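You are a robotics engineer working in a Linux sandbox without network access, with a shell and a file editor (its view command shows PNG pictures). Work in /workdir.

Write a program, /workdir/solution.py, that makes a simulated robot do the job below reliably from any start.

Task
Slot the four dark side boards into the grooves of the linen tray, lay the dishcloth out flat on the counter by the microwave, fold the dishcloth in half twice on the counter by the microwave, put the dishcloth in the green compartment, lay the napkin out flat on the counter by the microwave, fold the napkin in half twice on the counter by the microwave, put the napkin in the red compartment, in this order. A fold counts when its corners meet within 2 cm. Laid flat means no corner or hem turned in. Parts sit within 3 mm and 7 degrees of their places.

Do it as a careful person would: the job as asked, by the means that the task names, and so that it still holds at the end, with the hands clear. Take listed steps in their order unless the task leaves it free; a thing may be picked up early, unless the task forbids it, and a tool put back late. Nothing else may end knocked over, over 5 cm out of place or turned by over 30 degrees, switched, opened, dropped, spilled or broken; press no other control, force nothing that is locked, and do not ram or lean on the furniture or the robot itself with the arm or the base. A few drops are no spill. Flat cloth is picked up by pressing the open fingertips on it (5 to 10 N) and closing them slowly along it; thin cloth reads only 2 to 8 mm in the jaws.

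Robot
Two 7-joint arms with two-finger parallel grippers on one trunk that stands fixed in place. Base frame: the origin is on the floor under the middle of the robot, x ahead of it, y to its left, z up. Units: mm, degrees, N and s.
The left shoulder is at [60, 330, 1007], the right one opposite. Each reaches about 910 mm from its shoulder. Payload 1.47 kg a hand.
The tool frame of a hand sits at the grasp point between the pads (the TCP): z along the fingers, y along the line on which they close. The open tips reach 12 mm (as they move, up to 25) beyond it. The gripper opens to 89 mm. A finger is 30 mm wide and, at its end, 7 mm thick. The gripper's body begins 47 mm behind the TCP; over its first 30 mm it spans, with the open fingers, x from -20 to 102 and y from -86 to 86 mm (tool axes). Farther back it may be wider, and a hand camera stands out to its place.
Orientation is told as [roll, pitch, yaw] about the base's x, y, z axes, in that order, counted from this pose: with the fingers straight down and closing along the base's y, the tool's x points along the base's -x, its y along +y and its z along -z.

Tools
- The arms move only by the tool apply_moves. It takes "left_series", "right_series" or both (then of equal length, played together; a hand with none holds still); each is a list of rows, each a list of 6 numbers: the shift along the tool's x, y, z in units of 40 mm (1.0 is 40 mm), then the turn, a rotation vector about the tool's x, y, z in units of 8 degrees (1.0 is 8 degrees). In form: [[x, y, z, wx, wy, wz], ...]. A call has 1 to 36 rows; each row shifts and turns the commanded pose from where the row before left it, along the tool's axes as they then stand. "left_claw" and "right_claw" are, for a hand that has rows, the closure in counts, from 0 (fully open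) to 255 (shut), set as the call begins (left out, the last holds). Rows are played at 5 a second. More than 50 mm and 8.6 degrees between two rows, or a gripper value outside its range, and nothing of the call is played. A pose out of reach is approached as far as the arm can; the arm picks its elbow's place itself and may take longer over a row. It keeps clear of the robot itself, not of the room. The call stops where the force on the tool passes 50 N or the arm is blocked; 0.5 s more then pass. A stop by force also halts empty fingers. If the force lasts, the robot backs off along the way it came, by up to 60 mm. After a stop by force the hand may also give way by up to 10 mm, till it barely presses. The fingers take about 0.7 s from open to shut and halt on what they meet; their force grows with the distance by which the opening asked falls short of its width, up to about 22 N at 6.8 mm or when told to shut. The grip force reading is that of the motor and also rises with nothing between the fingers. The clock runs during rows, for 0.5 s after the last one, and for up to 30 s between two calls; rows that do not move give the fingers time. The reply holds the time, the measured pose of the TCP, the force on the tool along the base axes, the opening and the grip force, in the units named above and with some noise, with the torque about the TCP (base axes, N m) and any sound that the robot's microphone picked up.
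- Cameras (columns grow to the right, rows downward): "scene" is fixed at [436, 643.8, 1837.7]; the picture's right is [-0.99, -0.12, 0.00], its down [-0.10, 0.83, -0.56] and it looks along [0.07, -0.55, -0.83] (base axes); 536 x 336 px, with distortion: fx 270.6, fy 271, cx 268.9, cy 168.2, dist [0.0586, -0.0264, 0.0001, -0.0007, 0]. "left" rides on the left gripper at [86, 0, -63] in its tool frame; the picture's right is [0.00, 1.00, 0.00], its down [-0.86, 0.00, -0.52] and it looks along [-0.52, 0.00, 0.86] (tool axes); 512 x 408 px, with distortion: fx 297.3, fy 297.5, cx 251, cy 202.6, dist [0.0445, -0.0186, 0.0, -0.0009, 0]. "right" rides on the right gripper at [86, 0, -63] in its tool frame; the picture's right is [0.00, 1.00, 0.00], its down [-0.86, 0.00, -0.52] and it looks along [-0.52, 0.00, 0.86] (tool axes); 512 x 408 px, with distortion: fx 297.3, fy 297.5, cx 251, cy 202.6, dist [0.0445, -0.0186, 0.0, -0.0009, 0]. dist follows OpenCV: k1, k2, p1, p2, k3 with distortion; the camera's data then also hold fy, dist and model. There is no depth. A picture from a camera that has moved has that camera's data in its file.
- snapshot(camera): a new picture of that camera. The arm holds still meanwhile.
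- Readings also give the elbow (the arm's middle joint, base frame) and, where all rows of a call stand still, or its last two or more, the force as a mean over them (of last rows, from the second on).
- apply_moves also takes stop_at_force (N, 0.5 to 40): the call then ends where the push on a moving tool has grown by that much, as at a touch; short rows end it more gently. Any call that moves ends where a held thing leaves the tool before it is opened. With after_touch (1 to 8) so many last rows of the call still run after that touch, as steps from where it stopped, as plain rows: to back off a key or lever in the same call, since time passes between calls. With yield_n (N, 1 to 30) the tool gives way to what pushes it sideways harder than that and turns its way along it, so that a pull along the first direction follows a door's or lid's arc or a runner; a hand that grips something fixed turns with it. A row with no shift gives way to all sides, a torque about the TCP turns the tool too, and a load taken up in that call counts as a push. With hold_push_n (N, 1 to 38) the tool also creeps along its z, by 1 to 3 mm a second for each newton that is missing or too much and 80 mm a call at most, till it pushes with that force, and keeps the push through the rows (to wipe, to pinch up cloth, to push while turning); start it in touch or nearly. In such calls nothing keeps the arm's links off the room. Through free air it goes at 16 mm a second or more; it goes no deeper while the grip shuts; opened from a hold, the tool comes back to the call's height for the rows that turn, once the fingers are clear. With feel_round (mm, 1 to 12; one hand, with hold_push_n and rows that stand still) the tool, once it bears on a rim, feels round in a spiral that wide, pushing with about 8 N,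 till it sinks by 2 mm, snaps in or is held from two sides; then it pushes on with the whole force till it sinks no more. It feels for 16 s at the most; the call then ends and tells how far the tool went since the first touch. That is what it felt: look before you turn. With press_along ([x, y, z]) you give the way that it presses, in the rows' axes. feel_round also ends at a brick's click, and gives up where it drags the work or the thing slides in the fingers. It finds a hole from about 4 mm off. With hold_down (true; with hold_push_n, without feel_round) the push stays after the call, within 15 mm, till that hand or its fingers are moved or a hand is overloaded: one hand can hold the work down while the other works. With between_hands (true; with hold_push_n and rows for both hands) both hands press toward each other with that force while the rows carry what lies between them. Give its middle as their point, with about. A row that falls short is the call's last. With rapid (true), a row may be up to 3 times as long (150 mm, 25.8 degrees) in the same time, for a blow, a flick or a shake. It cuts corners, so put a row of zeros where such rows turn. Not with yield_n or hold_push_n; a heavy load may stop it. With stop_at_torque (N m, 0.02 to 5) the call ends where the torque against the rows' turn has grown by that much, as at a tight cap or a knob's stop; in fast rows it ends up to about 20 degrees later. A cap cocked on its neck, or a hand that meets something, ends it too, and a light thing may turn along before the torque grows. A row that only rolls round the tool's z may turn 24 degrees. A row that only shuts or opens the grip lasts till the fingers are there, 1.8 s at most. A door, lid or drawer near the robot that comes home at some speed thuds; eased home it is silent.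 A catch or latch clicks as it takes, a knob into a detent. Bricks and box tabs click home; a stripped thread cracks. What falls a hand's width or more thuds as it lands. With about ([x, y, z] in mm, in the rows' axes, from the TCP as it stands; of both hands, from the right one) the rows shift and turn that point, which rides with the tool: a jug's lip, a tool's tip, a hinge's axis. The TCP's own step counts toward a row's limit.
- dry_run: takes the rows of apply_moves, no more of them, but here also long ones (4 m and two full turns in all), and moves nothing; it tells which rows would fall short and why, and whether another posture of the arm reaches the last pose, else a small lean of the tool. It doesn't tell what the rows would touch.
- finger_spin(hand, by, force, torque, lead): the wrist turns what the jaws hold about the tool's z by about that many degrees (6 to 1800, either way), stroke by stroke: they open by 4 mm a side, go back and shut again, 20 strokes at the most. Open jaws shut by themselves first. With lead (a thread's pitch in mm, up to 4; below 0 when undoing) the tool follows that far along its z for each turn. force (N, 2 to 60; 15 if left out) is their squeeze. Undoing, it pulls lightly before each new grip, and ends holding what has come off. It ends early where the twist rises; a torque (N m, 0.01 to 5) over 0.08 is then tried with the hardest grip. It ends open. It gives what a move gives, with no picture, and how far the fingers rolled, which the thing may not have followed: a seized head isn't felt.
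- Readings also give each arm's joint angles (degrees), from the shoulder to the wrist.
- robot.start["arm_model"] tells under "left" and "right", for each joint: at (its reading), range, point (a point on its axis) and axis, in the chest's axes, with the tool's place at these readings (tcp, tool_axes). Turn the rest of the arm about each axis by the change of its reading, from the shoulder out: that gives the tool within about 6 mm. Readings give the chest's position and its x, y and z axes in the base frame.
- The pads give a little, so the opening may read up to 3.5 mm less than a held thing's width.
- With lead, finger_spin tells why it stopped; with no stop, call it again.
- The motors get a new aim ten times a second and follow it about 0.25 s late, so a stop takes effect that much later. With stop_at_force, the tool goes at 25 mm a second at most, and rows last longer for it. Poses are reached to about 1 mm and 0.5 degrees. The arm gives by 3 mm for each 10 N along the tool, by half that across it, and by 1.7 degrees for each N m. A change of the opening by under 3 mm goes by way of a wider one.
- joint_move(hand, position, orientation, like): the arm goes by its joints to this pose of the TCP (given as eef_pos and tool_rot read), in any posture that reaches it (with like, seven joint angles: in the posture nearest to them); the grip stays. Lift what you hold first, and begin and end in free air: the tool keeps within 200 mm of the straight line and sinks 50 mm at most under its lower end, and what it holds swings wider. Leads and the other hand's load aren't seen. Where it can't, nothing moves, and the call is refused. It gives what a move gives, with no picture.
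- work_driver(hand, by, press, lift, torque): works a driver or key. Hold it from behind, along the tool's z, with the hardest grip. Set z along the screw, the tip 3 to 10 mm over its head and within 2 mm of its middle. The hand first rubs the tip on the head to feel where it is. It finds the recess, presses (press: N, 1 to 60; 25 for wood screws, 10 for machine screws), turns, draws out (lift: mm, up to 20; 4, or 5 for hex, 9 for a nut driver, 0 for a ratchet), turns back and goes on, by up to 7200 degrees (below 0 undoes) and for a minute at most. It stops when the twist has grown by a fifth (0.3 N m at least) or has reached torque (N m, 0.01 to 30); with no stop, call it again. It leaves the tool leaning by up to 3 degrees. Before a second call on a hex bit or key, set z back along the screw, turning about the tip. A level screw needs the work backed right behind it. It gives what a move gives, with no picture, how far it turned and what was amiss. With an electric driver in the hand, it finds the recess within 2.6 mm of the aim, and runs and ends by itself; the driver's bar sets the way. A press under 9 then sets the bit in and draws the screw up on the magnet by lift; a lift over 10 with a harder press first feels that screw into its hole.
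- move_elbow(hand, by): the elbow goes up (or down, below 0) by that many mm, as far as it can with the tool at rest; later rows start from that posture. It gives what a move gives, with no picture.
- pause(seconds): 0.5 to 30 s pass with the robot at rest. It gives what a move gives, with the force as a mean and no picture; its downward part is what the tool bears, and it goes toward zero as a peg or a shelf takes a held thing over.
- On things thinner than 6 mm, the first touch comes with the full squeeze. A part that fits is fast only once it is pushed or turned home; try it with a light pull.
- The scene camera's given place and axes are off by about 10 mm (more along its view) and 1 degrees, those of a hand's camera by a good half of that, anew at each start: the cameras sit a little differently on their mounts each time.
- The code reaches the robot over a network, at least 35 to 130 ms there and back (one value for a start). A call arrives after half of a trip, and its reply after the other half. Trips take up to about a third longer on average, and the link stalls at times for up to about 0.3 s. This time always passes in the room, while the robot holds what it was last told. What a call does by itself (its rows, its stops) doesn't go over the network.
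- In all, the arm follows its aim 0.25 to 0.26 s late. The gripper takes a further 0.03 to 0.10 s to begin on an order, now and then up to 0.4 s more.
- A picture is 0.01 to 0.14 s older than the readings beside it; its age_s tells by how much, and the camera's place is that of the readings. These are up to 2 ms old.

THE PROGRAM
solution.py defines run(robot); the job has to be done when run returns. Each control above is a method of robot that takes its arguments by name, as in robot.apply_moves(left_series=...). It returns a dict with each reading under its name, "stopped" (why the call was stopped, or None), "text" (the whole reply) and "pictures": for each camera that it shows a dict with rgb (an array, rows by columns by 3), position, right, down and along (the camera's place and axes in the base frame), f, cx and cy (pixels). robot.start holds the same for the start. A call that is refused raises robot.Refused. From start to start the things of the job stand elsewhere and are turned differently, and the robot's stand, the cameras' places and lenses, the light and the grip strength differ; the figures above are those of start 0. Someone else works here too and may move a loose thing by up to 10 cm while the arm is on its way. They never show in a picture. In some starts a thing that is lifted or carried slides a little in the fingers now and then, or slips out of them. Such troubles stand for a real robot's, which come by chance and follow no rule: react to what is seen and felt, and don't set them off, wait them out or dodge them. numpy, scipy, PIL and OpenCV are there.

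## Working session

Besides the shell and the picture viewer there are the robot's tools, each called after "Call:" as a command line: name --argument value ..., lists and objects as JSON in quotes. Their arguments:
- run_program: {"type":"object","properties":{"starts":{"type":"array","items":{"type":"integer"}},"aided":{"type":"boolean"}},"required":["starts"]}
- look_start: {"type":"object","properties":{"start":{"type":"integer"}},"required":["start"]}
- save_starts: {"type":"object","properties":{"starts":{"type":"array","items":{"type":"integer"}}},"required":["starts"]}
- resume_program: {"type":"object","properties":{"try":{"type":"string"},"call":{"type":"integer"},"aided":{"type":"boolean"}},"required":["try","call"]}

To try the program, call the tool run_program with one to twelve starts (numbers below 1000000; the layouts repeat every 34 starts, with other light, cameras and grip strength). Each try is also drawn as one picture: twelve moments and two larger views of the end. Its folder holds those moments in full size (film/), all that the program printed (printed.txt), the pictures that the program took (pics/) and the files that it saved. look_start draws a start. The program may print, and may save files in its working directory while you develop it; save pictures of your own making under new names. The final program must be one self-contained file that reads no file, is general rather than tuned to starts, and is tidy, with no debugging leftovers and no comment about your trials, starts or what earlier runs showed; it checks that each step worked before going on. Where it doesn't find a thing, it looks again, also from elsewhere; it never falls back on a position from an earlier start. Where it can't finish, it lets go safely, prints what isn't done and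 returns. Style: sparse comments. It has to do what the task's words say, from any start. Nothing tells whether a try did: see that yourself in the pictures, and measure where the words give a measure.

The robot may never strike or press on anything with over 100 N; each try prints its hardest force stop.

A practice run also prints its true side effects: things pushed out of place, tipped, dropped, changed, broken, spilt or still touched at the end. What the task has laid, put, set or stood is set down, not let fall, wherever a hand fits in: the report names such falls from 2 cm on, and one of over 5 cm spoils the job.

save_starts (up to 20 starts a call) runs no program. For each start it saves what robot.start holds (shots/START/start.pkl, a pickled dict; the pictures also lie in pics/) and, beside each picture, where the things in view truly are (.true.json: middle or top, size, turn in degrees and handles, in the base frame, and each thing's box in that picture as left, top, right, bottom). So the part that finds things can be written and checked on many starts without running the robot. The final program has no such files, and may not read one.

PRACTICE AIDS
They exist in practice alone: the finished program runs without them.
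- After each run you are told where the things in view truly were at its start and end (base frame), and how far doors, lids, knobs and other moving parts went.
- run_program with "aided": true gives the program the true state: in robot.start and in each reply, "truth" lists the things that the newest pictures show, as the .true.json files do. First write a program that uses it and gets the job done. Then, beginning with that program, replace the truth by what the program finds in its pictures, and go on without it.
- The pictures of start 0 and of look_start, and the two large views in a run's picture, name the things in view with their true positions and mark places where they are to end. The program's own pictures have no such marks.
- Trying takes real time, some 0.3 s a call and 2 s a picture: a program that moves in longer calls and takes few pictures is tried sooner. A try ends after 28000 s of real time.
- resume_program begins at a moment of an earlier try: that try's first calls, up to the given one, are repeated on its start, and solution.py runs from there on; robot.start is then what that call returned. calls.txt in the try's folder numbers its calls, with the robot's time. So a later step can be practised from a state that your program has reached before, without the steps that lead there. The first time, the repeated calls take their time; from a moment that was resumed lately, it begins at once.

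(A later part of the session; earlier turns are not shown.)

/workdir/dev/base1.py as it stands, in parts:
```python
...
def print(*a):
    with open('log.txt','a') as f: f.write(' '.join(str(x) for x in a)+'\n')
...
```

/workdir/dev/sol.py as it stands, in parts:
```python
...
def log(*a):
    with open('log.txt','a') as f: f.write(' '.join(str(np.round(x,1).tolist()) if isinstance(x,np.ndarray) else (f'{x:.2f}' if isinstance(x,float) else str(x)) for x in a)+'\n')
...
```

Call:
run_program --starts '[2,7,15,22,26,34,35,37,39,48,56,67]' --aided true

```text
start 2: the program ran to its end; ended at 156 s after 107 calls; force stops 0; side effects: none; picture: runs/067_start2/film.png
truly, at the start (base frame, mm): side board middle [497.0, -388.0, 942.0], turned 5.0 degrees; side board middle [500.0, -422.0, 942.0], turned 5.0 degrees; side board middle [503.0, -456.0, 942.0], turned 5.0 degrees; side board middle [505.0, -490.0, 942.0], turned 5.0 degrees; dishcloth middle [631.0, 150.0, 929.0], its own corners [[591.0, 243.0, 929.0], [699.0, 179.0, 911.0], [693.0, 146.0, 920.0], [516.0, 171.0, 911.0]], 26% lying open; counter by the microwave top [630.0, 250.0, 910.0], turned -90.0 degrees; green compartment top [502.0, -242.0, 926.0], turned -90.0 degrees; napkin middle [775.0, 393.0, 933.0], its own corners [[786.0, 369.0, 911.0], [751.0, 288.0, 913.0], [796.0, 324.0, 911.0], [776.0, 477.0, 911.0]], 20% lying open; red compartment top [502.0, -48.0, 926.0], turned -90.0 degrees; linen tray middle [505.0, -145.0, 933.0], turned -90.0 degrees; slotted rack middle [501.0, -439.0, 918.0], turned -85.0 degrees
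truly, at the end (base frame, mm): side board middle [497.0, -388.0, 942.0], turned 5.0 degrees; side board middle [500.0, -422.0, 942.0], turned 5.0 degrees; side board middle [503.0, -456.0, 942.0], turned 5.0 degrees; side board middle [505.0, -490.0, 942.0], turned 5.0 degrees; dishcloth middle [509.0, -235.0, 947.0], its own corners [[539.0, -171.0, 927.0], [552.0, -260.0, 928.0], [418.0, -311.0, 927.0], [446.0, -224.0, 930.0]], 23% lying open; counter by the microwave top [630.0, 250.0, 910.0], turned -90.0 degrees; green compartment top [502.0, -242.0, 926.0], turned -90.0 degrees; napkin middle [573.0, 232.0, 912.0], its own corners [[458.0, 68.0, 911.0], [678.0, 106.0, 927.0], [705.0, 379.0, 911.0], [415.0, 360.0, 911.0]], 88% lying open; bread slice middle [710.0, -113.0, 928.0]; microwave power dial middle [890.0, 66.0, 1105.0], turned to 180.0 degrees (shut 0.0, open 180.0); slotted rack middle [501.0, -439.0, 918.0], turned -85.0 degrees; ham slice middle [821.0, -111.0, 923.0]; linen tray middle [505.0, -145.0, 933.0], turned -90.0 degrees; microwave door middle [918.0, 296.0, 1052.0], turned to 0.0 degrees (shut 0.0, open 100.0); cheddar strip middle [457.0, -572.0, 920.0], turned -2.0 degrees; plastic board middle [770.0, -190.0, 915.0], turned -90.0 degrees
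truly, parts that move: left cabinet drawer slides from 0 (shut) to 475 (open) mm: 0 at the start, 0 to 0 on the way, 0 at the end; middle cabinet drawer slides from 0 (shut) to 475 (open) mm: 0 at the start, 0 to 0 on the way, 0 at the end; microwave door turns from 0 (shut) to 100 (open) degrees: 0 at the start, 0 to 0 on the way, 0 at the end; microwave timer dial turns from 0 (shut) to 300 (open) degrees: 0 at the start, 0 to 0 on the way, 0 at the end; microwave power dial turns from 0 (shut) to 180 (open) degrees: 180 at the start, 180 to 180 on the way, 180 at the end

start 7: the program ran to its end; ended at 136 s after 100 calls; force stops 0; side effects: ln dishcloth on the floor; picture: runs/067_start7/film.png
truly, at the start (base frame, mm): side board middle [539.0, -344.0, 942.0], turned -2.0 degrees; side board middle [538.0, -378.0, 942.0], turned -2.0 degrees; side board middle [537.0, -412.0, 942.0], turned -2.0 degrees; side board middle [536.0, -446.0, 942.0], turned -2.0 degrees; dishcloth middle [681.0, 200.0, 929.0], its own corners [[641.0, 293.0, 929.0], [749.0, 229.0, 911.0], [743.0, 196.0, 920.0], [566.0, 221.0, 911.0]], 26% lying open; counter by the microwave top [680.0, 300.0, 910.0], turned -90.0 degrees; green compartment top [552.0, -192.0, 926.0], turned -90.0 degrees; napkin middle [825.0, 443.0, 933.0], its own corners [[836.0, 419.0, 911.0], [801.0, 338.0, 913.0], [846.0, 374.0, 911.0], [826.0, 527.0, 911.0]], 20% lying open; red compartment top [552.0, 2.0, 926.0], turned -90.0 degrees; linen tray middle [555.0, -95.0, 933.0], turned -90.0 degrees; slotted rack middle [538.0, -395.0, 918.0], turned -92.0 degrees
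truly, at the end (base frame, mm): side board middle [539.0, -344.0, 942.0], turned -2.0 degrees; side board middle [538.0, -378.0, 942.0], turned -2.0 degrees; side board middle [537.0, -412.0, 942.0], turned -2.0 degrees; side board middle [536.0, -446.0, 942.0], turned -2.0 degrees; counter by the microwave top [680.0, 300.0, 910.0], turned -90.0 degrees; green compartment top [552.0, -192.0, 926.0], turned -90.0 degrees; napkin middle [489.0, 299.0, 902.0], its own corners [[410.0, 221.0, 829.0], [580.0, 214.0, 911.0], [637.0, 428.0, 911.0], [402.0, 438.0, 847.0]], 64% lying open; red compartment top [552.0, 2.0, 926.0], turned -90.0 degrees; slotted rack middle [538.0, -395.0, 918.0], turned -92.0 degrees; cheddar strip middle [507.0, -522.0, 920.0], turned -2.0 degrees; cheddar strip middle [603.0, -522.0, 920.0], turned 2.0 degrees; ham strip middle [507.0, -594.0, 921.0], turned -2.0 degrees; filling tray middle [555.0, -630.0, 914.0], turned -90.0 degrees; tomato slice middle [507.0, -666.0, 921.0], turned -2.0 degrees; linen tray middle [555.0, -95.0, 933.0], turned -90.0 degrees; bread slice middle [762.0, -219.0, 928.0]
truly, parts that move: left cabinet drawer slides from 0 (shut) to 475 (open) mm: 0 at the start, 0 to 0 on the way, 0 at the end; microwave door turns from 0 (shut) to 100 (open) degrees: 0 at the start, 0 to 0 on the way, 0 at the end; microwave timer dial turns from 0 (shut) to 300 (open) degrees: 0 at the start, 0 to 0 on the way, 0 at the end; microwave power dial turns from 0 (shut) to 180 (open) degrees: 180 at the start, 180 to 180 on the way, 180 at the end

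start 15: the program ran to its end; ended at 139 s after 97 calls; force stops 0; side effects: none; picture: runs/067_start15/film.png
truly, at the start (base frame, mm): side board middle [441.0, -349.0, 942.0], turned -3.0 degrees; side board middle [439.0, -383.0, 942.0], turned -3.0 degrees; side board middle [437.0, -417.0, 942.0], turned -3.0 degrees; side board middle [435.0, -451.0, 942.0], turned -3.0 degrees; dishcloth middle [581.0, 200.0, 929.0], its own corners [[541.0, 293.0, 929.0], [649.0, 229.0, 911.0], [643.0, 196.0, 920.0], [466.0, 221.0, 911.0]], 26% lying open; counter by the microwave top [580.0, 300.0, 910.0], turned -90.0 degrees; green compartment top [452.0, -192.0, 926.0], turned -90.0 degrees; napkin middle [725.0, 443.0, 933.0], its own corners [[736.0, 419.0, 911.0], [701.0, 338.0, 913.0], [746.0, 374.0, 911.0], [726.0, 527.0, 911.0]], 20% lying open; red compartment top [452.0, 2.0, 926.0], turned -90.0 degrees; linen tray middle [455.0, -95.0, 933.0], turned -90.0 degrees; slotted rack middle [438.0, -400.0, 918.0], turned -93.0 degrees; bread slice middle [662.0, -219.0, 928.0]; bread slice middle [660.0, -63.0, 928.0]; plastic board middle [720.0, -140.0, 915.0], turned -90.0 degrees
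truly, at the end (base frame, mm): side board middle [441.0, -349.0, 942.0], turned -3.0 degrees; side board middle [439.0, -383.0, 942.0], turned -3.0 degrees; side board middle [437.0, -417.0, 942.0], turned -3.0 degrees; side board middle [435.0, -451.0, 942.0], turned -3.0 degrees; dishcloth middle [451.0, -180.0, 947.0], its own corners [[486.0, -141.0, 927.0], [509.0, -210.0, 927.0], [396.0, -175.0, 939.0], [403.0, -211.0, 930.0]], 22% lying open; green compartment top [452.0, -192.0, 926.0], turned -90.0 degrees; napkin middle [493.0, 299.0, 911.0], its own corners [[374.0, 134.0, 911.0], [652.0, 180.0, 925.0], [620.0, 454.0, 911.0], [331.0, 425.0, 911.0]], 97% lying open; red compartment top [452.0, 2.0, 926.0], turned -90.0 degrees; microwave timer dial middle [840.0, 116.0, 1008.0], turned to 0.0 degrees (shut 0.0, open 300.0); bread slice middle [660.0, -63.0, 928.0]; microwave power dial middle [840.0, 116.0, 1105.0], turned to 180.0 degrees (shut 0.0, open 180.0); slotted rack middle [438.0, -400.0, 918.0], turned -93.0 degrees; ham slice middle [771.0, -61.0, 923.0]; microwave door middle [868.0, 346.0, 1052.0], turned to 0.0 degrees (shut 0.0, open 100.0); cheddar strip middle [503.0, -522.0, 920.0], turned 2.0 degrees; cheddar strip middle [407.0, -522.0, 920.0], turned -2.0 degrees
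truly, parts that move: left cabinet drawer slides from 0 (shut) to 475 (open) mm: 0 at the start, 0 to 0 on the way, 0 at the end; middle cabinet drawer slides from 0 (shut) to 475 (open) mm: 0 at the start, 0 to 0 on the way, 0 at the end; microwave door turns from 0 (shut) to 100 (open) degrees: 0 at the start, 0 to 0 on the way, 0 at the end; microwave timer dial turns from 0 (shut) to 300 (open) degrees: 0 at the start, 0 to 0 on the way, 0 at the end; microwave power dial turns from 0 (shut) to 180 (open) degrees: 180 at the start, 180 to 180 on the way, 180 at the end

start 22: the program ran to its end; ended at 141 s after 96 calls; force stops 0; side effects: none; picture: runs/067_start22/film.png
truly, at the start (base frame, mm): side board middle [503.0, -395.0, 942.0], turned -1.0 degrees; side board middle [502.0, -429.0, 942.0], turned -1.0 degrees; side board middle [501.0, -463.0, 942.0], turned -1.0 degrees; side board middle [500.0, -497.0, 942.0], turned -1.0 degrees; dishcloth middle [631.0, 150.0, 929.0], its own corners [[591.0, 243.0, 929.0], [699.0, 179.0, 911.0], [693.0, 146.0, 920.0], [516.0, 171.0, 911.0]], 26% lying open; counter by the microwave top [630.0, 250.0, 910.0], turned -90.0 degrees; green compartment top [502.0, -242.0, 926.0], turned -90.0 degrees; napkin middle [775.0, 393.0, 933.0], its own corners [[786.0, 369.0, 911.0], [751.0, 288.0, 913.0], [796.0, 324.0, 911.0], [776.0, 477.0, 911.0]], 20% lying open; red compartment top [502.0, -48.0, 926.0], turned -90.0 degrees; linen tray middle [505.0, -145.0, 933.0], turned -90.0 degrees; slotted rack middle [501.0, -446.0, 918.0], turned -91.0 degrees; bread slice middle [712.0, -269.0, 928.0]; cheddar strip middle [457.0, -572.0, 920.0], turned -2.0 degrees; bread slice middle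 [710.0, -113.0, 928.0]; cheddar strip middle [553.0, -572.0, 920.0], turned 2.0 degrees; middle cabinet drawer middle [592.0, -365.0, 778.0], slid to 0.0 (shut 0.0, open 475.0)
truly, at the end (base frame, mm): side board middle [503.0, -395.0, 942.0], turned -1.0 degrees; side board middle [502.0, -429.0, 942.0], turned -1.0 degrees; side board middle [501.0, -463.0, 942.0], turned -1.0 degrees; side board middle [500.0, -497.0, 942.0], turned -1.0 degrees; dishcloth middle [505.0, -235.0, 953.0], its own corners [[520.0, -181.0, 927.0], [602.0, -271.0, 922.0], [502.0, -316.0, 951.0], [441.0, -188.0, 927.0]], 26% lying open; counter by the microwave top [630.0, 250.0, 910.0], turned -90.0 degrees; green compartment top [502.0, -242.0, 926.0], turned -90.0 degrees; napkin middle [546.0, 254.0, 911.0], its own corners [[427.0, 86.0, 911.0], [712.0, 133.0, 911.0], [669.0, 417.0, 911.0], [382.0, 377.0, 911.0]], 97% lying open; red compartment top [502.0, -48.0, 926.0], turned -90.0 degrees; slotted rack middle [501.0, -446.0, 918.0], turned -91.0 degrees; cheddar strip middle [457.0, -572.0, 920.0], turned -2.0 degrees; cheddar strip middle [553.0, -572.0, 920.0], turned 2.0 degrees; linen tray middle [505.0, -145.0, 933.0], turned -90.0 degrees; ham strip middle [457.0, -644.0, 921.0], turned -2.0 degrees; ham strip middle [553.0, -644.0, 921.0], turned 2.0 degrees; bread slice middle [712.0, -269.0, 928.0]
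truly, parts that move: middle cabinet drawer slides from 0 (shut) to 475 (open) mm: 0 at the start, 0 to 0 on the way, 0 at the end; microwave timer dial turns from 0 (shut) to 300 (open) degrees: 0 at the start, 0 to 0 on the way, 0 at the end; microwave door turns from 0 (shut) to 100 (open) degrees: 0 at the start, 0 to 0 on the way, 0 at the end; microwave power dial turns from 0 (shut) to 180 (open) degrees: 180 at the start, 180 to 180 on the way, 180 at the end

start 26: the program ran to its end; ended at 143 s after 100 calls; force stops 0; side effects: none; picture: runs/067_start26/film.png
truly, at the start (base frame, mm): side board middle [509.0, -403.0, 942.0], turned 0.0 degrees; side board middle [509.0, -437.0, 942.0], turned 0.0 degrees; side board middle [509.0, -471.0, 942.0], turned 0.0 degrees; side board middle [509.0, -505.0, 942.0], turned 0.0 degrees; dishcloth middle [631.0, 150.0, 929.0], its own corners [[591.0, 243.0, 929.0], [698.0, 179.0, 911.0], [693.0, 146.0, 920.0], [516.0, 171.0, 911.0]], 26% lying open; counter by the microwave top [630.0, 250.0, 910.0], turned -90.0 degrees; green compartment top [502.0, -242.0, 926.0], turned -90.0 degrees; napkin middle [775.0, 393.0, 933.0], its own corners [[786.0, 369.0, 911.0], [751.0, 288.0, 913.0], [796.0, 324.0, 911.0], [776.0, 477.0, 911.0]], 20% lying open; red compartment top [502.0, -48.0, 926.0], turned -90.0 degrees; linen tray middle [505.0, -145.0, 933.0], turned -90.0 degrees; slotted rack middle [509.0, -454.0, 918.0], turned -90.0 degrees
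truly, at the end (base frame, mm): side board middle [509.0, -403.0, 942.0], turned 0.0 degrees; side board middle [509.0, -437.0, 942.0], turned 0.0 degrees; side board middle [509.0, -471.0, 942.0], turned 0.0 degrees; side board middle [509.0, -505.0, 942.0], turned 0.0 degrees; dishcloth middle [504.0, -216.0, 952.0], its own corners [[570.0, -198.0, 927.0], [595.0, -205.0, 927.0], [463.0, -257.0, 927.0], [451.0, -189.0, 927.0]], 18% lying open; green compartment top [502.0, -242.0, 926.0], turned -90.0 degrees; napkin middle [537.0, 266.0, 911.0], its own corners [[405.0, 107.0, 911.0], [694.0, 133.0, 917.0], [671.0, 418.0, 911.0], [382.0, 401.0, 911.0]], 98% lying open; red compartment top [502.0, -48.0, 926.0], turned -90.0 degrees; bread slice middle [710.0, -113.0, 928.0]; microwave power dial middle [890.0, 66.0, 1105.0], turned to 180.0 degrees (shut 0.0, open 180.0); slotted rack middle [509.0, -454.0, 918.0], turned -90.0 degrees; ham slice middle [821.0, -111.0, 923.0]; microwave door middle [918.0, 296.0, 1052.0], turned to 0.0 degrees (shut 0.0, open 100.0); cheddar strip middle [457.0, -572.0, 920.0], turned -2.0 degrees; cheddar strip middle [553.0, -572.0, 920.0], turned 2.0 degrees; linen tray middle [505.0, -145.0, 933.0], turned -90.0 degrees
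truly, parts that move: left cabinet drawer slides from 0 (shut) to 475 (open) mm: 0 at the start, 0 to 0 on the way, 0 at the end; middle cabinet drawer slides from 0 (shut) to 475 (open) mm: 0 at the start, 0 to 0 on the way, 0 at the end; microwave door turns from 0 (shut) to 100 (open) degrees: 0 at the start, 0 to 0 on the way, 0 at the end; microwave timer dial turns from 0 (shut) to 300 (open) degrees: 0 at the start, 0 to 0 on the way, 0 at the end; microwave power dial turns from 0 (shut) to 180 (open) degrees: 180 at the start, 180 to 180 on the way, 180 at the end

start 34: the program ran to its end; ended at 143 s after 102 calls; force stops 0; side effects: none; picture: runs/067_start34/film.png
truly, at the start (base frame, mm): side board middle [509.0, -393.0, 942.0], turned -4.0 degrees; side board middle [506.0, -427.0, 942.0], turned -4.0 degrees; side board middle [504.0, -461.0, 942.0], turned -4.0 degrees; side board middle [501.0, -495.0, 942.0], turned -4.0 degrees; dishcloth middle [631.0, 150.0, 929.0], its own corners [[591.0, 243.0, 929.0], [698.0, 179.0, 911.0], [693.0, 146.0, 920.0], [516.0, 171.0, 911.0]], 26% lying open; counter by the microwave top [630.0, 250.0, 910.0], turned -90.0 degrees; green compartment top [502.0, -242.0, 926.0], turned -90.0 degrees; napkin middle [775.0, 393.0, 933.0], its own corners [[786.0, 369.0, 911.0], [751.0, 288.0, 913.0], [796.0, 324.0, 911.0], [776.0, 477.0, 911.0]], 20% lying open; red compartment top [502.0, -48.0, 926.0], turned -90.0 degrees; linen tray middle [505.0, -145.0, 933.0], turned -90.0 degrees; slotted rack middle [505.0, -444.0, 918.0], turned -94.0 degrees
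truly, at the end (base frame, mm): side board middle [509.0, -393.0, 942.0], turned -4.0 degrees; side board middle [506.0, -427.0, 942.0], turned -4.0 degrees; side board middle [504.0, -461.0, 942.0], turned -4.0 degrees; side board middle [501.0, -495.0, 942.0], turned -4.0 degrees; dishcloth middle [498.0, -247.0, 951.0], its own corners [[563.0, -252.0, 928.0], [488.0, -268.0, 927.0], [483.0, -253.0, 1014.0], [464.0, -248.0, 929.0]], 19% lying open; counter by the microwave top [630.0, 250.0, 910.0], turned -90.0 degrees; green compartment top [502.0, -242.0, 926.0], turned -90.0 degrees; napkin middle [544.0, 253.0, 911.0], its own corners [[418.0, 91.0, 911.0], [704.0, 124.0, 917.0], [674.0, 409.0, 911.0], [385.0, 383.0, 911.0]], 98% lying open; red compartment top [502.0, -48.0, 926.0], turned -90.0 degrees; bread slice middle [710.0, -113.0, 928.0]; microwave power dial middle [890.0, 66.0, 1105.0], turned to 180.0 degrees (shut 0.0, open 180.0); slotted rack middle [505.0, -444.0, 918.0], turned -94.0 degrees; ham slice middle [821.0, -111.0, 923.0]; microwave door middle [918.0, 296.0, 1052.0], turned to 0.0 degrees (shut 0.0, open 100.0); cheddar strip middle [457.0, -572.0, 920.0], turned -2.0 degrees; cheddar strip middle [553.0, -572.0, 920.0], turned 2.0 degrees
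truly, parts that move: left cabinet drawer slides from 0 (shut) to 475 (open) mm: 0 at the start, 0 to 0 on the way, 0 at the end; middle cabinet drawer slides from 0 (shut) to 475 (open) mm: 0 at the start, 0 to 0 on the way, 0 at the end; microwave door turns from 0 (shut) to 100 (open) degrees: 0 at the start, 0 to 0 on the way, 0 at the end; microwave timer dial turns from 0 (shut) to 300 (open) degrees: 0 at the start, 0 to 0 on the way, 0 at the end; microwave power dial turns from 0 (shut) to 180 (open) degrees: 180 at the start, 180 to 180 on the way, 180 at the end

start 35: the program ran to its end; ended at 146 s after 97 calls; force stops 0; side effects: none; picture: runs/067_start35/film.png
truly, at the start (base frame, mm): side board middle [502.0, -380.0, 942.0], turned -3.0 degrees; side board middle [500.0, -414.0, 942.0], turned -3.0 degrees; side board middle [498.0, -448.0, 942.0], turned -3.0 degrees; side board middle [496.0, -482.0, 942.0], turned -3.0 degrees; dishcloth middle [631.0, 150.0, 929.0], its own corners [[591.0, 243.0, 929.0], [699.0, 179.0, 911.0], [693.0, 146.0, 920.0], [516.0, 171.0, 911.0]], 26% lying open; counter by the microwave top [630.0, 250.0, 910.0], turned -90.0 degrees; green compartment top [502.0, -242.0, 926.0], turned -90.0 degrees; napkin middle [775.0, 393.0, 933.0], its own corners [[786.0, 369.0, 911.0], [751.0, 288.0, 913.0], [796.0, 324.0, 911.0], [776.0, 477.0, 911.0]], 20% lying open; red compartment top [502.0, -48.0, 926.0], turned -90.0 degrees; ham strip middle [457.0, -644.0, 921.0], turned -2.0 degrees; cheddar strip middle [457.0, -572.0, 920.0], turned -2.0 degrees; tomato slice middle [457.0, -716.0, 921.0], turned -2.0 degrees; filling tray middle [505.0, -680.0, 914.0], turned -90.0 degrees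; mozzarella slice middle [457.0, -788.0, 921.0], turned -2.0 degrees; ham strip middle [553.0, -644.0, 921.0], turned 2.0 degrees; cheddar strip middle [553.0, -572.0, 920.0], turned 2.0 degrees
truly, at the end (base frame, mm): side board middle [502.0, -380.0, 942.0], turned -3.0 degrees; side board middle [500.0, -414.0, 942.0], turned -3.0 degrees; side board middle [498.0, -448.0, 942.0], turned -3.0 degrees; side board middle [496.0, -482.0, 942.0], turned -3.0 degrees; dishcloth middle [511.0, -232.0, 948.0], its own corners [[540.0, -177.0, 927.0], [573.0, -226.0, 927.0], [478.0, -284.0, 927.0], [453.0, -193.0, 927.0]], 18% lying open; counter by the microwave top [630.0, 250.0, 910.0], turned -90.0 degrees; green compartment top [502.0, -242.0, 926.0], turned -90.0 degrees; napkin middle [536.0, 259.0, 911.0], its own corners [[406.0, 99.0, 911.0], [694.0, 129.0, 918.0], [669.0, 414.0, 911.0], [379.0, 391.0, 911.0]], 97% lying open; bread slice middle [710.0, -113.0, 928.0]; microwave power dial middle [890.0, 66.0, 1105.0], turned to 180.0 degrees (shut 0.0, open 180.0); slotted rack middle [499.0, -431.0, 918.0], turned -93.0 degrees; ham slice middle [821.0, -111.0, 923.0]; microwave door middle [918.0, 296.0, 1052.0], turned to 0.0 degrees (shut 0.0, open 100.0); cheddar strip middle [457.0, -572.0, 920.0], turned -2.0 degrees; cheddar strip middle [553.0, -572.0, 920.0], turned 2.0 degrees; linen tray middle [505.0, -145.0, 933.0], turned -90.0 degrees
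truly, parts that move: middle cabinet drawer slides from 0 (shut) to 475 (open) mm: 0 at the start, 0 to 0 on the way, 0 at the end; microwave door turns from 0 (shut) to 100 (open) degrees: 0 at the start, 0 to 0 on the way, 0 at the end; microwave timer dial turns from 0 (shut) to 300 (open) degrees: 0 at the start, 0 to 0 on the way, 0 at the end; microwave power dial turns from 0 (shut) to 180 (open) degrees: 180 at the start, 180 to 180 on the way, 180 at the end; left cabinet drawer slides from 0 (shut) to 475 (open) mm: 0 at the start, 0 to 0 on the way, 0 at the end

start 37: the program ran to its end; ended at 148 s after 98 calls; force stops 0; side effects: none; picture: runs/067_start37/film.png
truly, at the start (base frame, mm): side board middle [530.0, -336.0, 942.0], turned 5.0 degrees; side board middle [533.0, -370.0, 942.0], turned 5.0 degrees; side board middle [536.0, -404.0, 942.0], turned 5.0 degrees; side board middle [539.0, -438.0, 942.0], turned 5.0 degrees; dishcloth middle [681.0, 200.0, 929.0], its own corners [[641.0, 293.0, 929.0], [749.0, 229.0, 911.0], [743.0, 196.0, 920.0], [566.0, 221.0, 911.0]], 26% lying open; counter by the microwave top [680.0, 300.0, 910.0], turned -90.0 degrees; green compartment top [552.0, -192.0, 926.0], turned -90.0 degrees; napkin middle [825.0, 443.0, 933.0], its own corners [[836.0, 419.0, 911.0], [801.0, 338.0, 913.0], [846.0, 374.0, 911.0], [826.0, 527.0, 911.0]], 20% lying open; red compartment top [552.0, 2.0, 926.0], turned -90.0 degrees; linen tray middle [555.0, -95.0, 933.0], turned -90.0 degrees; slotted rack middle [535.0, -387.0, 918.0], turned -85.0 degrees
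truly, at the end (base frame, mm): side board middle [530.0, -336.0, 942.0], turned 5.0 degrees; side board middle [533.0, -370.0, 942.0], turned 5.0 degrees; side board middle [536.0, -404.0, 942.0], turned 5.0 degrees; side board middle [539.0, -438.0, 942.0], turned 5.0 degrees; dishcloth middle [553.0, -193.0, 953.0], its own corners [[617.0, -182.0, 927.0], [577.0, -241.0, 928.0], [536.0, -206.0, 1001.0], [512.0, -194.0, 937.0]], 19% lying open; counter by the microwave top [680.0, 300.0, 910.0], turned -90.0 degrees; green compartment top [552.0, -192.0, 926.0], turned -90.0 degrees; napkin middle [589.0, 303.0, 911.0], its own corners [[464.0, 142.0, 911.0], [752.0, 177.0, 919.0], [723.0, 455.0, 911.0], [432.0, 436.0, 911.0]], 96% lying open; red compartment top [552.0, 2.0, 926.0], turned -90.0 degrees; bread slice middle [760.0, -63.0, 928.0]; microwave power dial middle [940.0, 116.0, 1105.0], turned to 180.0 degrees (shut 0.0, open 180.0); slotted rack middle [535.0, -387.0, 918.0], turned -85.0 degrees; ham slice middle [871.0, -61.0, 923.0]; cheddar strip middle [507.0, -522.0, 920.0], turned -2.0 degrees; microwave door middle [968.0, 346.0, 1052.0], turned to 0.0 degrees (shut 0.0, open 100.0); cheddar strip middle [603.0, -522.0, 920.0], turned 2.0 degrees
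truly, parts that move: left cabinet drawer slides from 0 (shut) to 475 (open) mm: 0 at the start, 0 to 0 on the way, 0 at the end; middle cabinet drawer slides from 0 (shut) to 475 (open) mm: 0 at the start, 0 to 0 on the way, 0 at the end; microwave door turns from 0 (shut) to 100 (open) degrees: 0 at the start, 0 to 0 on the way, 0 at the end; microwave timer dial turns from 0 (shut) to 300 (open) degrees: 0 at the start, 0 to 0 on the way, 0 at the end; microwave power dial turns from 0 (shut) to 180 (open) degrees: 180 at the start, 180 to 180 on the way, 180 at the end

start 39: the program ran to its end; ended at 146 s after 98 calls; force stops 0; side effects: none; picture: runs/067_start39/film.png
truly, at the start (base frame, mm): side board middle [451.0, -331.0, 942.0], turned 4.0 degrees; side board middle [454.0, -365.0, 942.0], turned 4.0 degrees; side board middle [456.0, -399.0, 942.0], turned 4.0 degrees; side board middle [458.0, -433.0, 942.0], turned 4.0 degrees; dishcloth middle [581.0, 200.0, 929.0], its own corners [[541.0, 293.0, 929.0], [649.0, 229.0, 911.0], [643.0, 196.0, 920.0], [466.0, 221.0, 911.0]], 26% lying open; counter by the microwave top [580.0, 300.0, 910.0], turned -90.0 degrees; green compartment top [452.0, -192.0, 926.0], turned -90.0 degrees; napkin middle [725.0, 443.0, 933.0], its own corners [[736.0, 419.0, 911.0], [701.0, 338.0, 913.0], [746.0, 374.0, 911.0], [726.0, 527.0, 911.0]], 20% lying open; red compartment top [452.0, 2.0, 926.0], turned -90.0 degrees; linen tray middle [455.0, -95.0, 933.0], turned -90.0 degrees; slotted rack middle [455.0, -382.0, 918.0], turned -86.0 degrees
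truly, at the end (base frame, mm): side board middle [451.0, -331.0, 942.0], turned 4.0 degrees; side board middle [454.0, -365.0, 942.0], turned 4.0 degrees; side board middle [456.0, -399.0, 942.0], turned 4.0 degrees; side board middle [458.0, -433.0, 942.0], turned 4.0 degrees; dishcloth middle [450.0, -188.0, 950.0], its own corners [[509.0, -201.0, 938.0], [436.0, -213.0, 927.0], [440.0, -200.0, 1007.0], [434.0, -204.0, 927.0]], 21% lying open; counter by the microwave top [580.0, 300.0, 910.0], turned -90.0 degrees; green compartment top [452.0, -192.0, 926.0], turned -90.0 degrees; napkin middle [490.0, 312.0, 911.0], its own corners [[367.0, 147.0, 911.0], [652.0, 185.0, 916.0], [619.0, 470.0, 911.0], [330.0, 440.0, 911.0]], 97% lying open; red compartment top [452.0, 2.0, 926.0], turned -90.0 degrees; slotted rack middle [455.0, -382.0, 918.0], turned -86.0 degrees; cheddar strip middle [503.0, -522.0, 920.0], turned 2.0 degrees; cheddar strip middle [407.0, -522.0, 920.0], turned -2.0 degrees; ham strip middle [503.0, -594.0, 921.0], turned 2.0 degrees; ham strip middle [407.0, -594.0, 921.0], turned -2.0 degrees; filling tray middle [455.0, -630.0, 914.0], turned -90.0 degrees; high heat spatula middle [750.0, -405.0, 926.0], turned 177.0 degrees
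truly, parts that move: left cabinet drawer slides from 0 (shut) to 475 (open) mm: 0 at the start, 0 to 0 on the way, 0 at the end; middle cabinet drawer slides from 0 (shut) to 475 (open) mm: 0 at the start, 0 to 0 on the way, 0 at the end; microwave door turns from 0 (shut) to 100 (open) degrees: 0 at the start, 0 to 0 on the way, 0 at the end; microwave timer dial turns from 0 (shut) to 300 (open) degrees: 0 at the start, 0 to 0 on the way, 0 at the end; microwave power dial turns from 0 (shut) to 180 (open) degrees: 180 at the start, 180 to 180 on the way, 180 at the end

start 48: the program ran to its end; ended at 145 s after 106 calls; force stops 0; side effects: none; picture: runs/067_start48/film.png
truly, at the start (base frame, mm): side board middle [454.0, -439.0, 942.0], turned 5.0 degrees; side board middle [457.0, -473.0, 942.0], turned 5.0 degrees; side board middle [460.0, -507.0, 942.0], turned 5.0 degrees; side board middle [463.0, -540.0, 942.0], turned 5.0 degrees; dishcloth middle [581.0, 100.0, 929.0], its own corners [[541.0, 193.0, 929.0], [648.0, 129.0, 911.0], [643.0, 96.0, 920.0], [466.0, 121.0, 911.0]], 26% lying open; counter by the microwave top [580.0, 200.0, 910.0], turned -90.0 degrees; green compartment top [452.0, -292.0, 926.0], turned -90.0 degrees; napkin middle [725.0, 343.0, 933.0], its own corners [[736.0, 319.0, 911.0], [701.0, 238.0, 913.0], [746.0, 274.0, 911.0], [726.0, 427.0, 911.0]], 20% lying open; red compartment top [452.0, -98.0, 926.0], turned -90.0 degrees; linen tray middle [455.0, -195.0, 933.0], turned -90.0 degrees; slotted rack middle [458.0, -490.0, 918.0], turned -85.0 degrees; left cabinet drawer middle [542.0, 155.0, 778.0], slid to 0.0 (shut 0.0, open 475.0); bread slice middle [660.0, -163.0, 928.0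]
truly, at the end (base frame, mm): side board middle [454.0, -439.0, 942.0], turned 5.0 degrees; side board middle [457.0, -473.0, 942.0], turned 5.0 degrees; side board middle [460.0, -507.0, 942.0], turned 5.0 degrees; side board middle [463.0, -540.0, 942.0], turned 5.0 degrees; dishcloth middle [460.0, -286.0, 953.0], its own corners [[500.0, -208.0, 929.0], [528.0, -330.0, 927.0], [448.0, -293.0, 996.0], [457.0, -241.0, 927.0]], 26% lying open; counter by the microwave top [580.0, 200.0, 910.0], turned -90.0 degrees; green compartment top [452.0, -292.0, 926.0], turned -90.0 degrees; napkin middle [494.0, 200.0, 911.0], its own corners [[370.0, 36.0, 911.0], [655.0, 73.0, 916.0], [625.0, 357.0, 911.0], [334.0, 328.0, 911.0]], 97% lying open; red compartment top [452.0, -98.0, 926.0], turned -90.0 degrees; microwave timer dial middle [840.0, 16.0, 1008.0], turned to 0.0 degrees (shut 0.0, open 300.0); left cabinet drawer middle [542.0, 155.0, 778.0], slid to 0.0 (shut 0.0, open 475.0); bread slice middle [660.0, -163.0, 928.0]; microwave power dial middle [840.0, 16.0, 1105.0], turned to 180.0 degrees (shut 0.0, open 180.0); ham slice middle [771.0, -161.0, 923.0]; slotted rack middle [458.0, -490.0, 918.0], turned -85.0 degrees; microwave door middle [868.0, 246.0, 1052.0], turned to 0.0 degrees (shut 0.0, open 100.0)
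truly, parts that move: left cabinet drawer slides from 0 (shut) to 475 (open) mm: 0 at the start, 0 to 0 on the way, 0 at the end; middle cabinet drawer slides from 0 (shut) to 475 (open) mm: 0 at the start, 0 to 0 on the way, 0 at the end; microwave door turns from 0 (shut) to 100 (open) degrees: 0 at the start, 0 to 0 on the way, 0 at the end; microwave timer dial turns from 0 (shut) to 300 (open) degrees: 0 at the start, 0 to 0 on the way, 0 at the end; microwave power dial turns from 0 (shut) to 180 (open) degrees: 180 at the start, 180 to 180 on the way, 180 at the end

start 56: the program ran to its end; ended at 154 s after 99 calls; force stops 0; side effects: none; picture: runs/067_start56/film.png
truly, at the start (base frame, mm): side board middle [503.0, -395.0, 942.0], turned -1.0 degrees; side board middle [502.0, -429.0, 942.0], turned -1.0 degrees; side board middle [501.0, -463.0, 942.0], turned -1.0 degrees; side board middle [500.0, -497.0, 942.0], turned -1.0 degrees; dishcloth middle [631.0, 150.0, 929.0], its own corners [[591.0, 243.0, 929.0], [699.0, 179.0, 911.0], [693.0, 146.0, 920.0], [516.0, 171.0, 911.0]], 26% lying open; counter by the microwave top [630.0, 250.0, 910.0], turned -90.0 degrees; green compartment top [502.0, -242.0, 926.0], turned -90.0 degrees; napkin middle [775.0, 393.0, 933.0], its own corners [[786.0, 369.0, 911.0], [751.0, 288.0, 913.0], [796.0, 324.0, 911.0], [776.0, 477.0, 911.0]], 20% lying open; red compartment top [502.0, -48.0, 926.0], turned -90.0 degrees; linen tray middle [505.0, -145.0, 933.0], turned -90.0 degrees; slotted rack middle [501.0, -446.0, 918.0], turned -91.0 degrees
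truly, at the end (base frame, mm): side board middle [503.0, -395.0, 942.0], turned -1.0 degrees; side board middle [502.0, -429.0, 942.0], turned -1.0 degrees; side board middle [501.0, -463.0, 942.0], turned -1.0 degrees; side board middle [500.0, -497.0, 942.0], turned -1.0 degrees; dishcloth middle [508.0, -232.0, 953.0], its own corners [[525.0, -161.0, 933.0], [583.0, -247.0, 927.0], [480.0, -235.0, 931.0], [471.0, -213.0, 927.0]], 20% lying open; counter by the microwave top [630.0, 250.0, 910.0], turned -90.0 degrees; napkin middle [553.0, 250.0, 911.0], its own corners [[453.0, 135.0, 911.0], [724.0, 140.0, 915.0], [668.0, 422.0, 911.0], [382.0, 363.0, 911.0]], 95% lying open; red compartment top [502.0, -48.0, 926.0], turned -90.0 degrees; slotted rack middle [501.0, -446.0, 918.0], turned -91.0 degrees; cheddar strip middle [457.0, -572.0, 920.0], turned -2.0 degrees; cheddar strip middle [553.0, -572.0, 920.0], turned 2.0 degrees; linen tray middle [505.0, -145.0, 933.0], turned -90.0 degrees; ham strip middle [457.0, -644.0, 921.0], turned -2.0 degrees; ham strip middle [553.0, -644.0, 921.0], turned 2.0 degrees; bread slice middle [712.0, -269.0, 928.0]; filling tray middle [505.0, -680.0, 914.0], turned -90.0 degrees
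truly, parts that move: left cabinet drawer slides from 0 (shut) to 475 (open) mm: 0 at the start, 0 to 0 on the way, 0 at the end; microwave timer dial turns from 0 (shut) to 300 (open) degrees: 0 at the start, 0 to 0 on the way, 0 at the end; middle cabinet drawer slides from 0 (shut) to 475 (open) mm: 0 at the start, 0 to 0 on the way, 0 at the end; microwave door turns from 0 (shut) to 100 (open) degrees: 0 at the start, 0 to 0 on the way, 0 at the end; microwave power dial turns from 0 (shut) to 180 (open) degrees: 180 at the start, 180 to 180 on the way, 180 at the end

start 67: the program ran to its end; ended at 130 s after 94 calls; force stops 0; side effects: none; picture: runs/067_start67/film.png
truly, at the start (base frame, mm): side board middle [516.0, -280.0, 942.0], turned 2.0 degrees; side board middle [517.0, -314.0, 942.0], turned 2.0 degrees; side board middle [518.0, -348.0, 942.0], turned 2.0 degrees; side board middle [520.0, -382.0, 942.0], turned 2.0 degrees; dishcloth middle [631.0, 250.0, 929.0], its own corners [[591.0, 343.0, 929.0], [699.0, 279.0, 911.0], [693.0, 246.0, 920.0], [516.0, 271.0, 911.0]], 26% lying open; counter by the microwave top [630.0, 350.0, 910.0], turned -90.0 degrees; green compartment top [502.0, -142.0, 926.0], turned -90.0 degrees; napkin middle [775.0, 493.0, 933.0], its own corners [[786.0, 469.0, 911.0], [751.0, 388.0, 913.0], [796.0, 424.0, 911.0], [776.0, 577.0, 911.0]], 20% lying open; red compartment top [502.0, 52.0, 926.0], turned -90.0 degrees; linen tray middle [505.0, -45.0, 933.0], turned -90.0 degrees; slotted rack middle [518.0, -331.0, 918.0], turned -88.0 degrees; bread slice middle [712.0, -169.0, 928.0]; bread slice middle [710.0, -13.0, 928.0]; cheddar strip middle [457.0, -472.0, 920.0],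 turned -2.0 degrees
truly, at the end (base frame, mm): side board middle [516.0, -280.0, 942.0], turned 2.0 degrees; side board middle [517.0, -314.0, 942.0], turned 2.0 degrees; side board middle [518.0, -348.0, 942.0], turned 2.0 degrees; side board middle [520.0, -382.0, 942.0], turned 2.0 degrees; dishcloth middle [498.0, -147.0, 950.0], its own corners [[546.0, -156.0, 927.0], [525.0, -184.0, 927.0], [492.0, -137.0, 973.0], [466.0, -80.0, 927.0]], 22% lying open; counter by the microwave top [630.0, 350.0, 910.0], turned -90.0 degrees; green compartment top [502.0, -142.0, 926.0], turned -90.0 degrees; napkin middle [544.0, 357.0, 911.0], its own corners [[424.0, 190.0, 912.0], [708.0, 235.0, 916.0], [669.0, 519.0, 911.0], [382.0, 482.0, 911.0]], 98% lying open; red compartment top [502.0, 52.0, 926.0], turned -90.0 degrees; cheddar strip middle [457.0, -472.0, 920.0], turned -2.0 degrees; slotted rack middle [518.0, -331.0, 918.0], turned -88.0 degrees; cheddar strip middle [553.0, -472.0, 920.0], turned 2.0 degrees; ham strip middle [457.0, -544.0, 921.0], turned -2.0 degrees; ham strip middle [553.0, -544.0, 921.0], turned 2.0 degrees; filling tray middle [505.0, -580.0, 914.0], turned -90.0 degrees; tomato slice middle [457.0, -616.0, 921.0], turned -2.0 degrees
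truly, parts that move: left cabinet drawer slides from 0 (shut) to 475 (open) mm: 0 at the start, 0 to 0 on the way, 0 at the end; middle cabinet drawer slides from 0 (shut) to 475 (open) mm: 0 at the start, 0 to 0 on the way, 0 at the end; microwave door turns from 0 (shut) to 100 (open) degrees: 0 at the start, 0 to 0 on the way, 0 at the end; microwave timer dial turns from 0 (shut) to 300 (open) degrees: 0 at the start, 0 to 0 on the way, 0 at the end; microwave power dial turns from 0 (shut) to 180 (open) degrees: 180 at the start, 180 to 180 on the way, 180 at the end
```

```bash
cd /workdir && python3 - <<'E'
import glob,re,ast,numpy as np
R=[]
for d in glob.glob('runs/067_start*'):
    o=[]; 
    for l in open(d+'/log.txt'):
        w=l.split(); m=re.search(r'(\[\[.*\]\]) ([0-9.]+)',l)
        if not w: continue
        if w[0]=='EXP' and len(w)==3: o+=w[1:]+[d.split('start')[1]]
        elif m and (w[0]=='EXP' or w[0].startswith('see#')):
            c=np.array(ast.literal_eval(m.group(1))); t=w[1] if w[0]=='EXP' else w[0][3:]
            if t in('before','#2'): o.append(f'{t}:{m.group(2)}/{int(np.linalg.norm(c[3]-c[0]))},{int(np.linalg.norm(c[1]-c[0]))}')
            elif t in('#5','#6'): o.append(f'{t}:{m.group(2)}z{c[1,2]-911}')
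            elif t not in('#1','#3'): o.append(f'{t}:{c[1,2]-911}')
        elif w[0] in('pat','tip'): o.append('F'+re.search(r'F \[.*?,.*?, (.*?)\]',l).group(1))
        elif w[0]=='taut': o.append('T'+w[1][:3])
        elif w[0]=='STOP': o.append('STOP')
    R.append(' '.join(o))
print('\n'.join(sorted(R)))
E
F=""; for s in 15 35 22 39 26 34; do for t in after p33 p22 p11 t0 t3; do f=runs/067_start$s/e_$t.jpg; [ -f $f ] || f=runs/067_start$s/e_p0.jpg; F="$F $f"; done; done; python3 - $F <<'E'
import sys,cv2,numpy as np
T=[]
for f in sys.argv[1:]:
    im=cv2.imread(f)[170:370,130:390].copy(); cv2.putText(im,f.split('start')[1][:-4].replace('/e_',' '),(3,14),0,0.5,(255,0,255),1); T.append(im)
cv2.imwrite('dev/v.png',np.vstack([np.hstack(T[i:i+6]) for i in range(0,len(T),6)]))
E
```

```text
a G0 35 before:0.70/279,192 #2:0.80/283,266 after:2 #4:2 p33:0 p22:0 p11:-1 p0:6 T304 #5:0.95z9 #6:0.97z10 t0:10 F5.4 t1:0 t2:7 t3:7
a G1 2 before:0.69/279,192 #2:0.81/281,269 after:0 #4:0 p33:0 p22:0 p11:-1 p0:-1 T291 #5:0.85z16 #6:0.87z21 t0:20 F11.0 t1:12 t2:16 t3:16
a G2 34 before:0.58/237,163 #2:0.67/273,165 rel:5 F2.1 after:0 #4:0 p33:1 p22:7 p11:7 p0:9 T288 #5:0.92z1 #6:0.98z7 t0:7 F10.3 t1:3 t2:6 t3:6
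b G1 39 before:0.58/238,164 #2:0.67/272,168 after:0 #4:0 p33:2 p22:3 p11:5 p0:15 T305 #5:0.95z4 #6:0.97z5
b G2 26 before:0.69/280,193 #2:0.82/279,280 rel:0 F2.9 after:0 #4:0 p33:0 p22:1 p11:5 p0:5 T301 #5:0.95z11 #6:0.98z6 t0:6 F9.4 t1:-1 t2:6 t3:6
b G2 7 before:0.63/249,171 #2:0.73/278,207 STOP rel:-46 F0.8 after:-46 #4:-46 p33:-40 p22:-42 p11:-36 p0:-32 T229 #5:0.59z-1 #6:0.64z0
c G0 15 before:0.58/240,162 #2:0.60/186,267 after:0 #4:0 p33:0 p22:0 p11:0 p0:0 T271 #5:0.92z11 #6:0.96z13 t0:13 F11.0 t1:3 t2:14 t3:14
c G0 37 before:0.58/246,158 #2:0.63/205,182 after:0 #4:0 p33:0 p22:0 p11:0 p0:12 T268 #5:0.94z4 #6:0.96z8 t0:8 F8.9 t1:3 t2:8 t3:8
c G2 67 before:0.58/243,162 #2:0.49/210,187 rel:0 F4.6 after:0 #4:0 p33:0 p22:3 p11:7 p0:13 T293 #5:0.93z3 #6:0.98z5
d G0 56 #2:0.69/282,171 after:7 #4:7 p33:24 p22:25 p11:26 p0:27 T308 #5:0.91z2 #6:0.95z4
d G1 22 #2:0.69/283,171 after:0 #4:0 p33:1 p22:2 p11:8 p0:10 T288 #5:0.94z0 #6:0.97z0
d G1 48 #2:0.64/282,149 after:0 #4:0 p33:0 p22:4 p11:3 p0:5 T265 #5:0.90z17 #6:0.97z9 t0:9 F9.1 t1:-1 t2:5 t3:5
```

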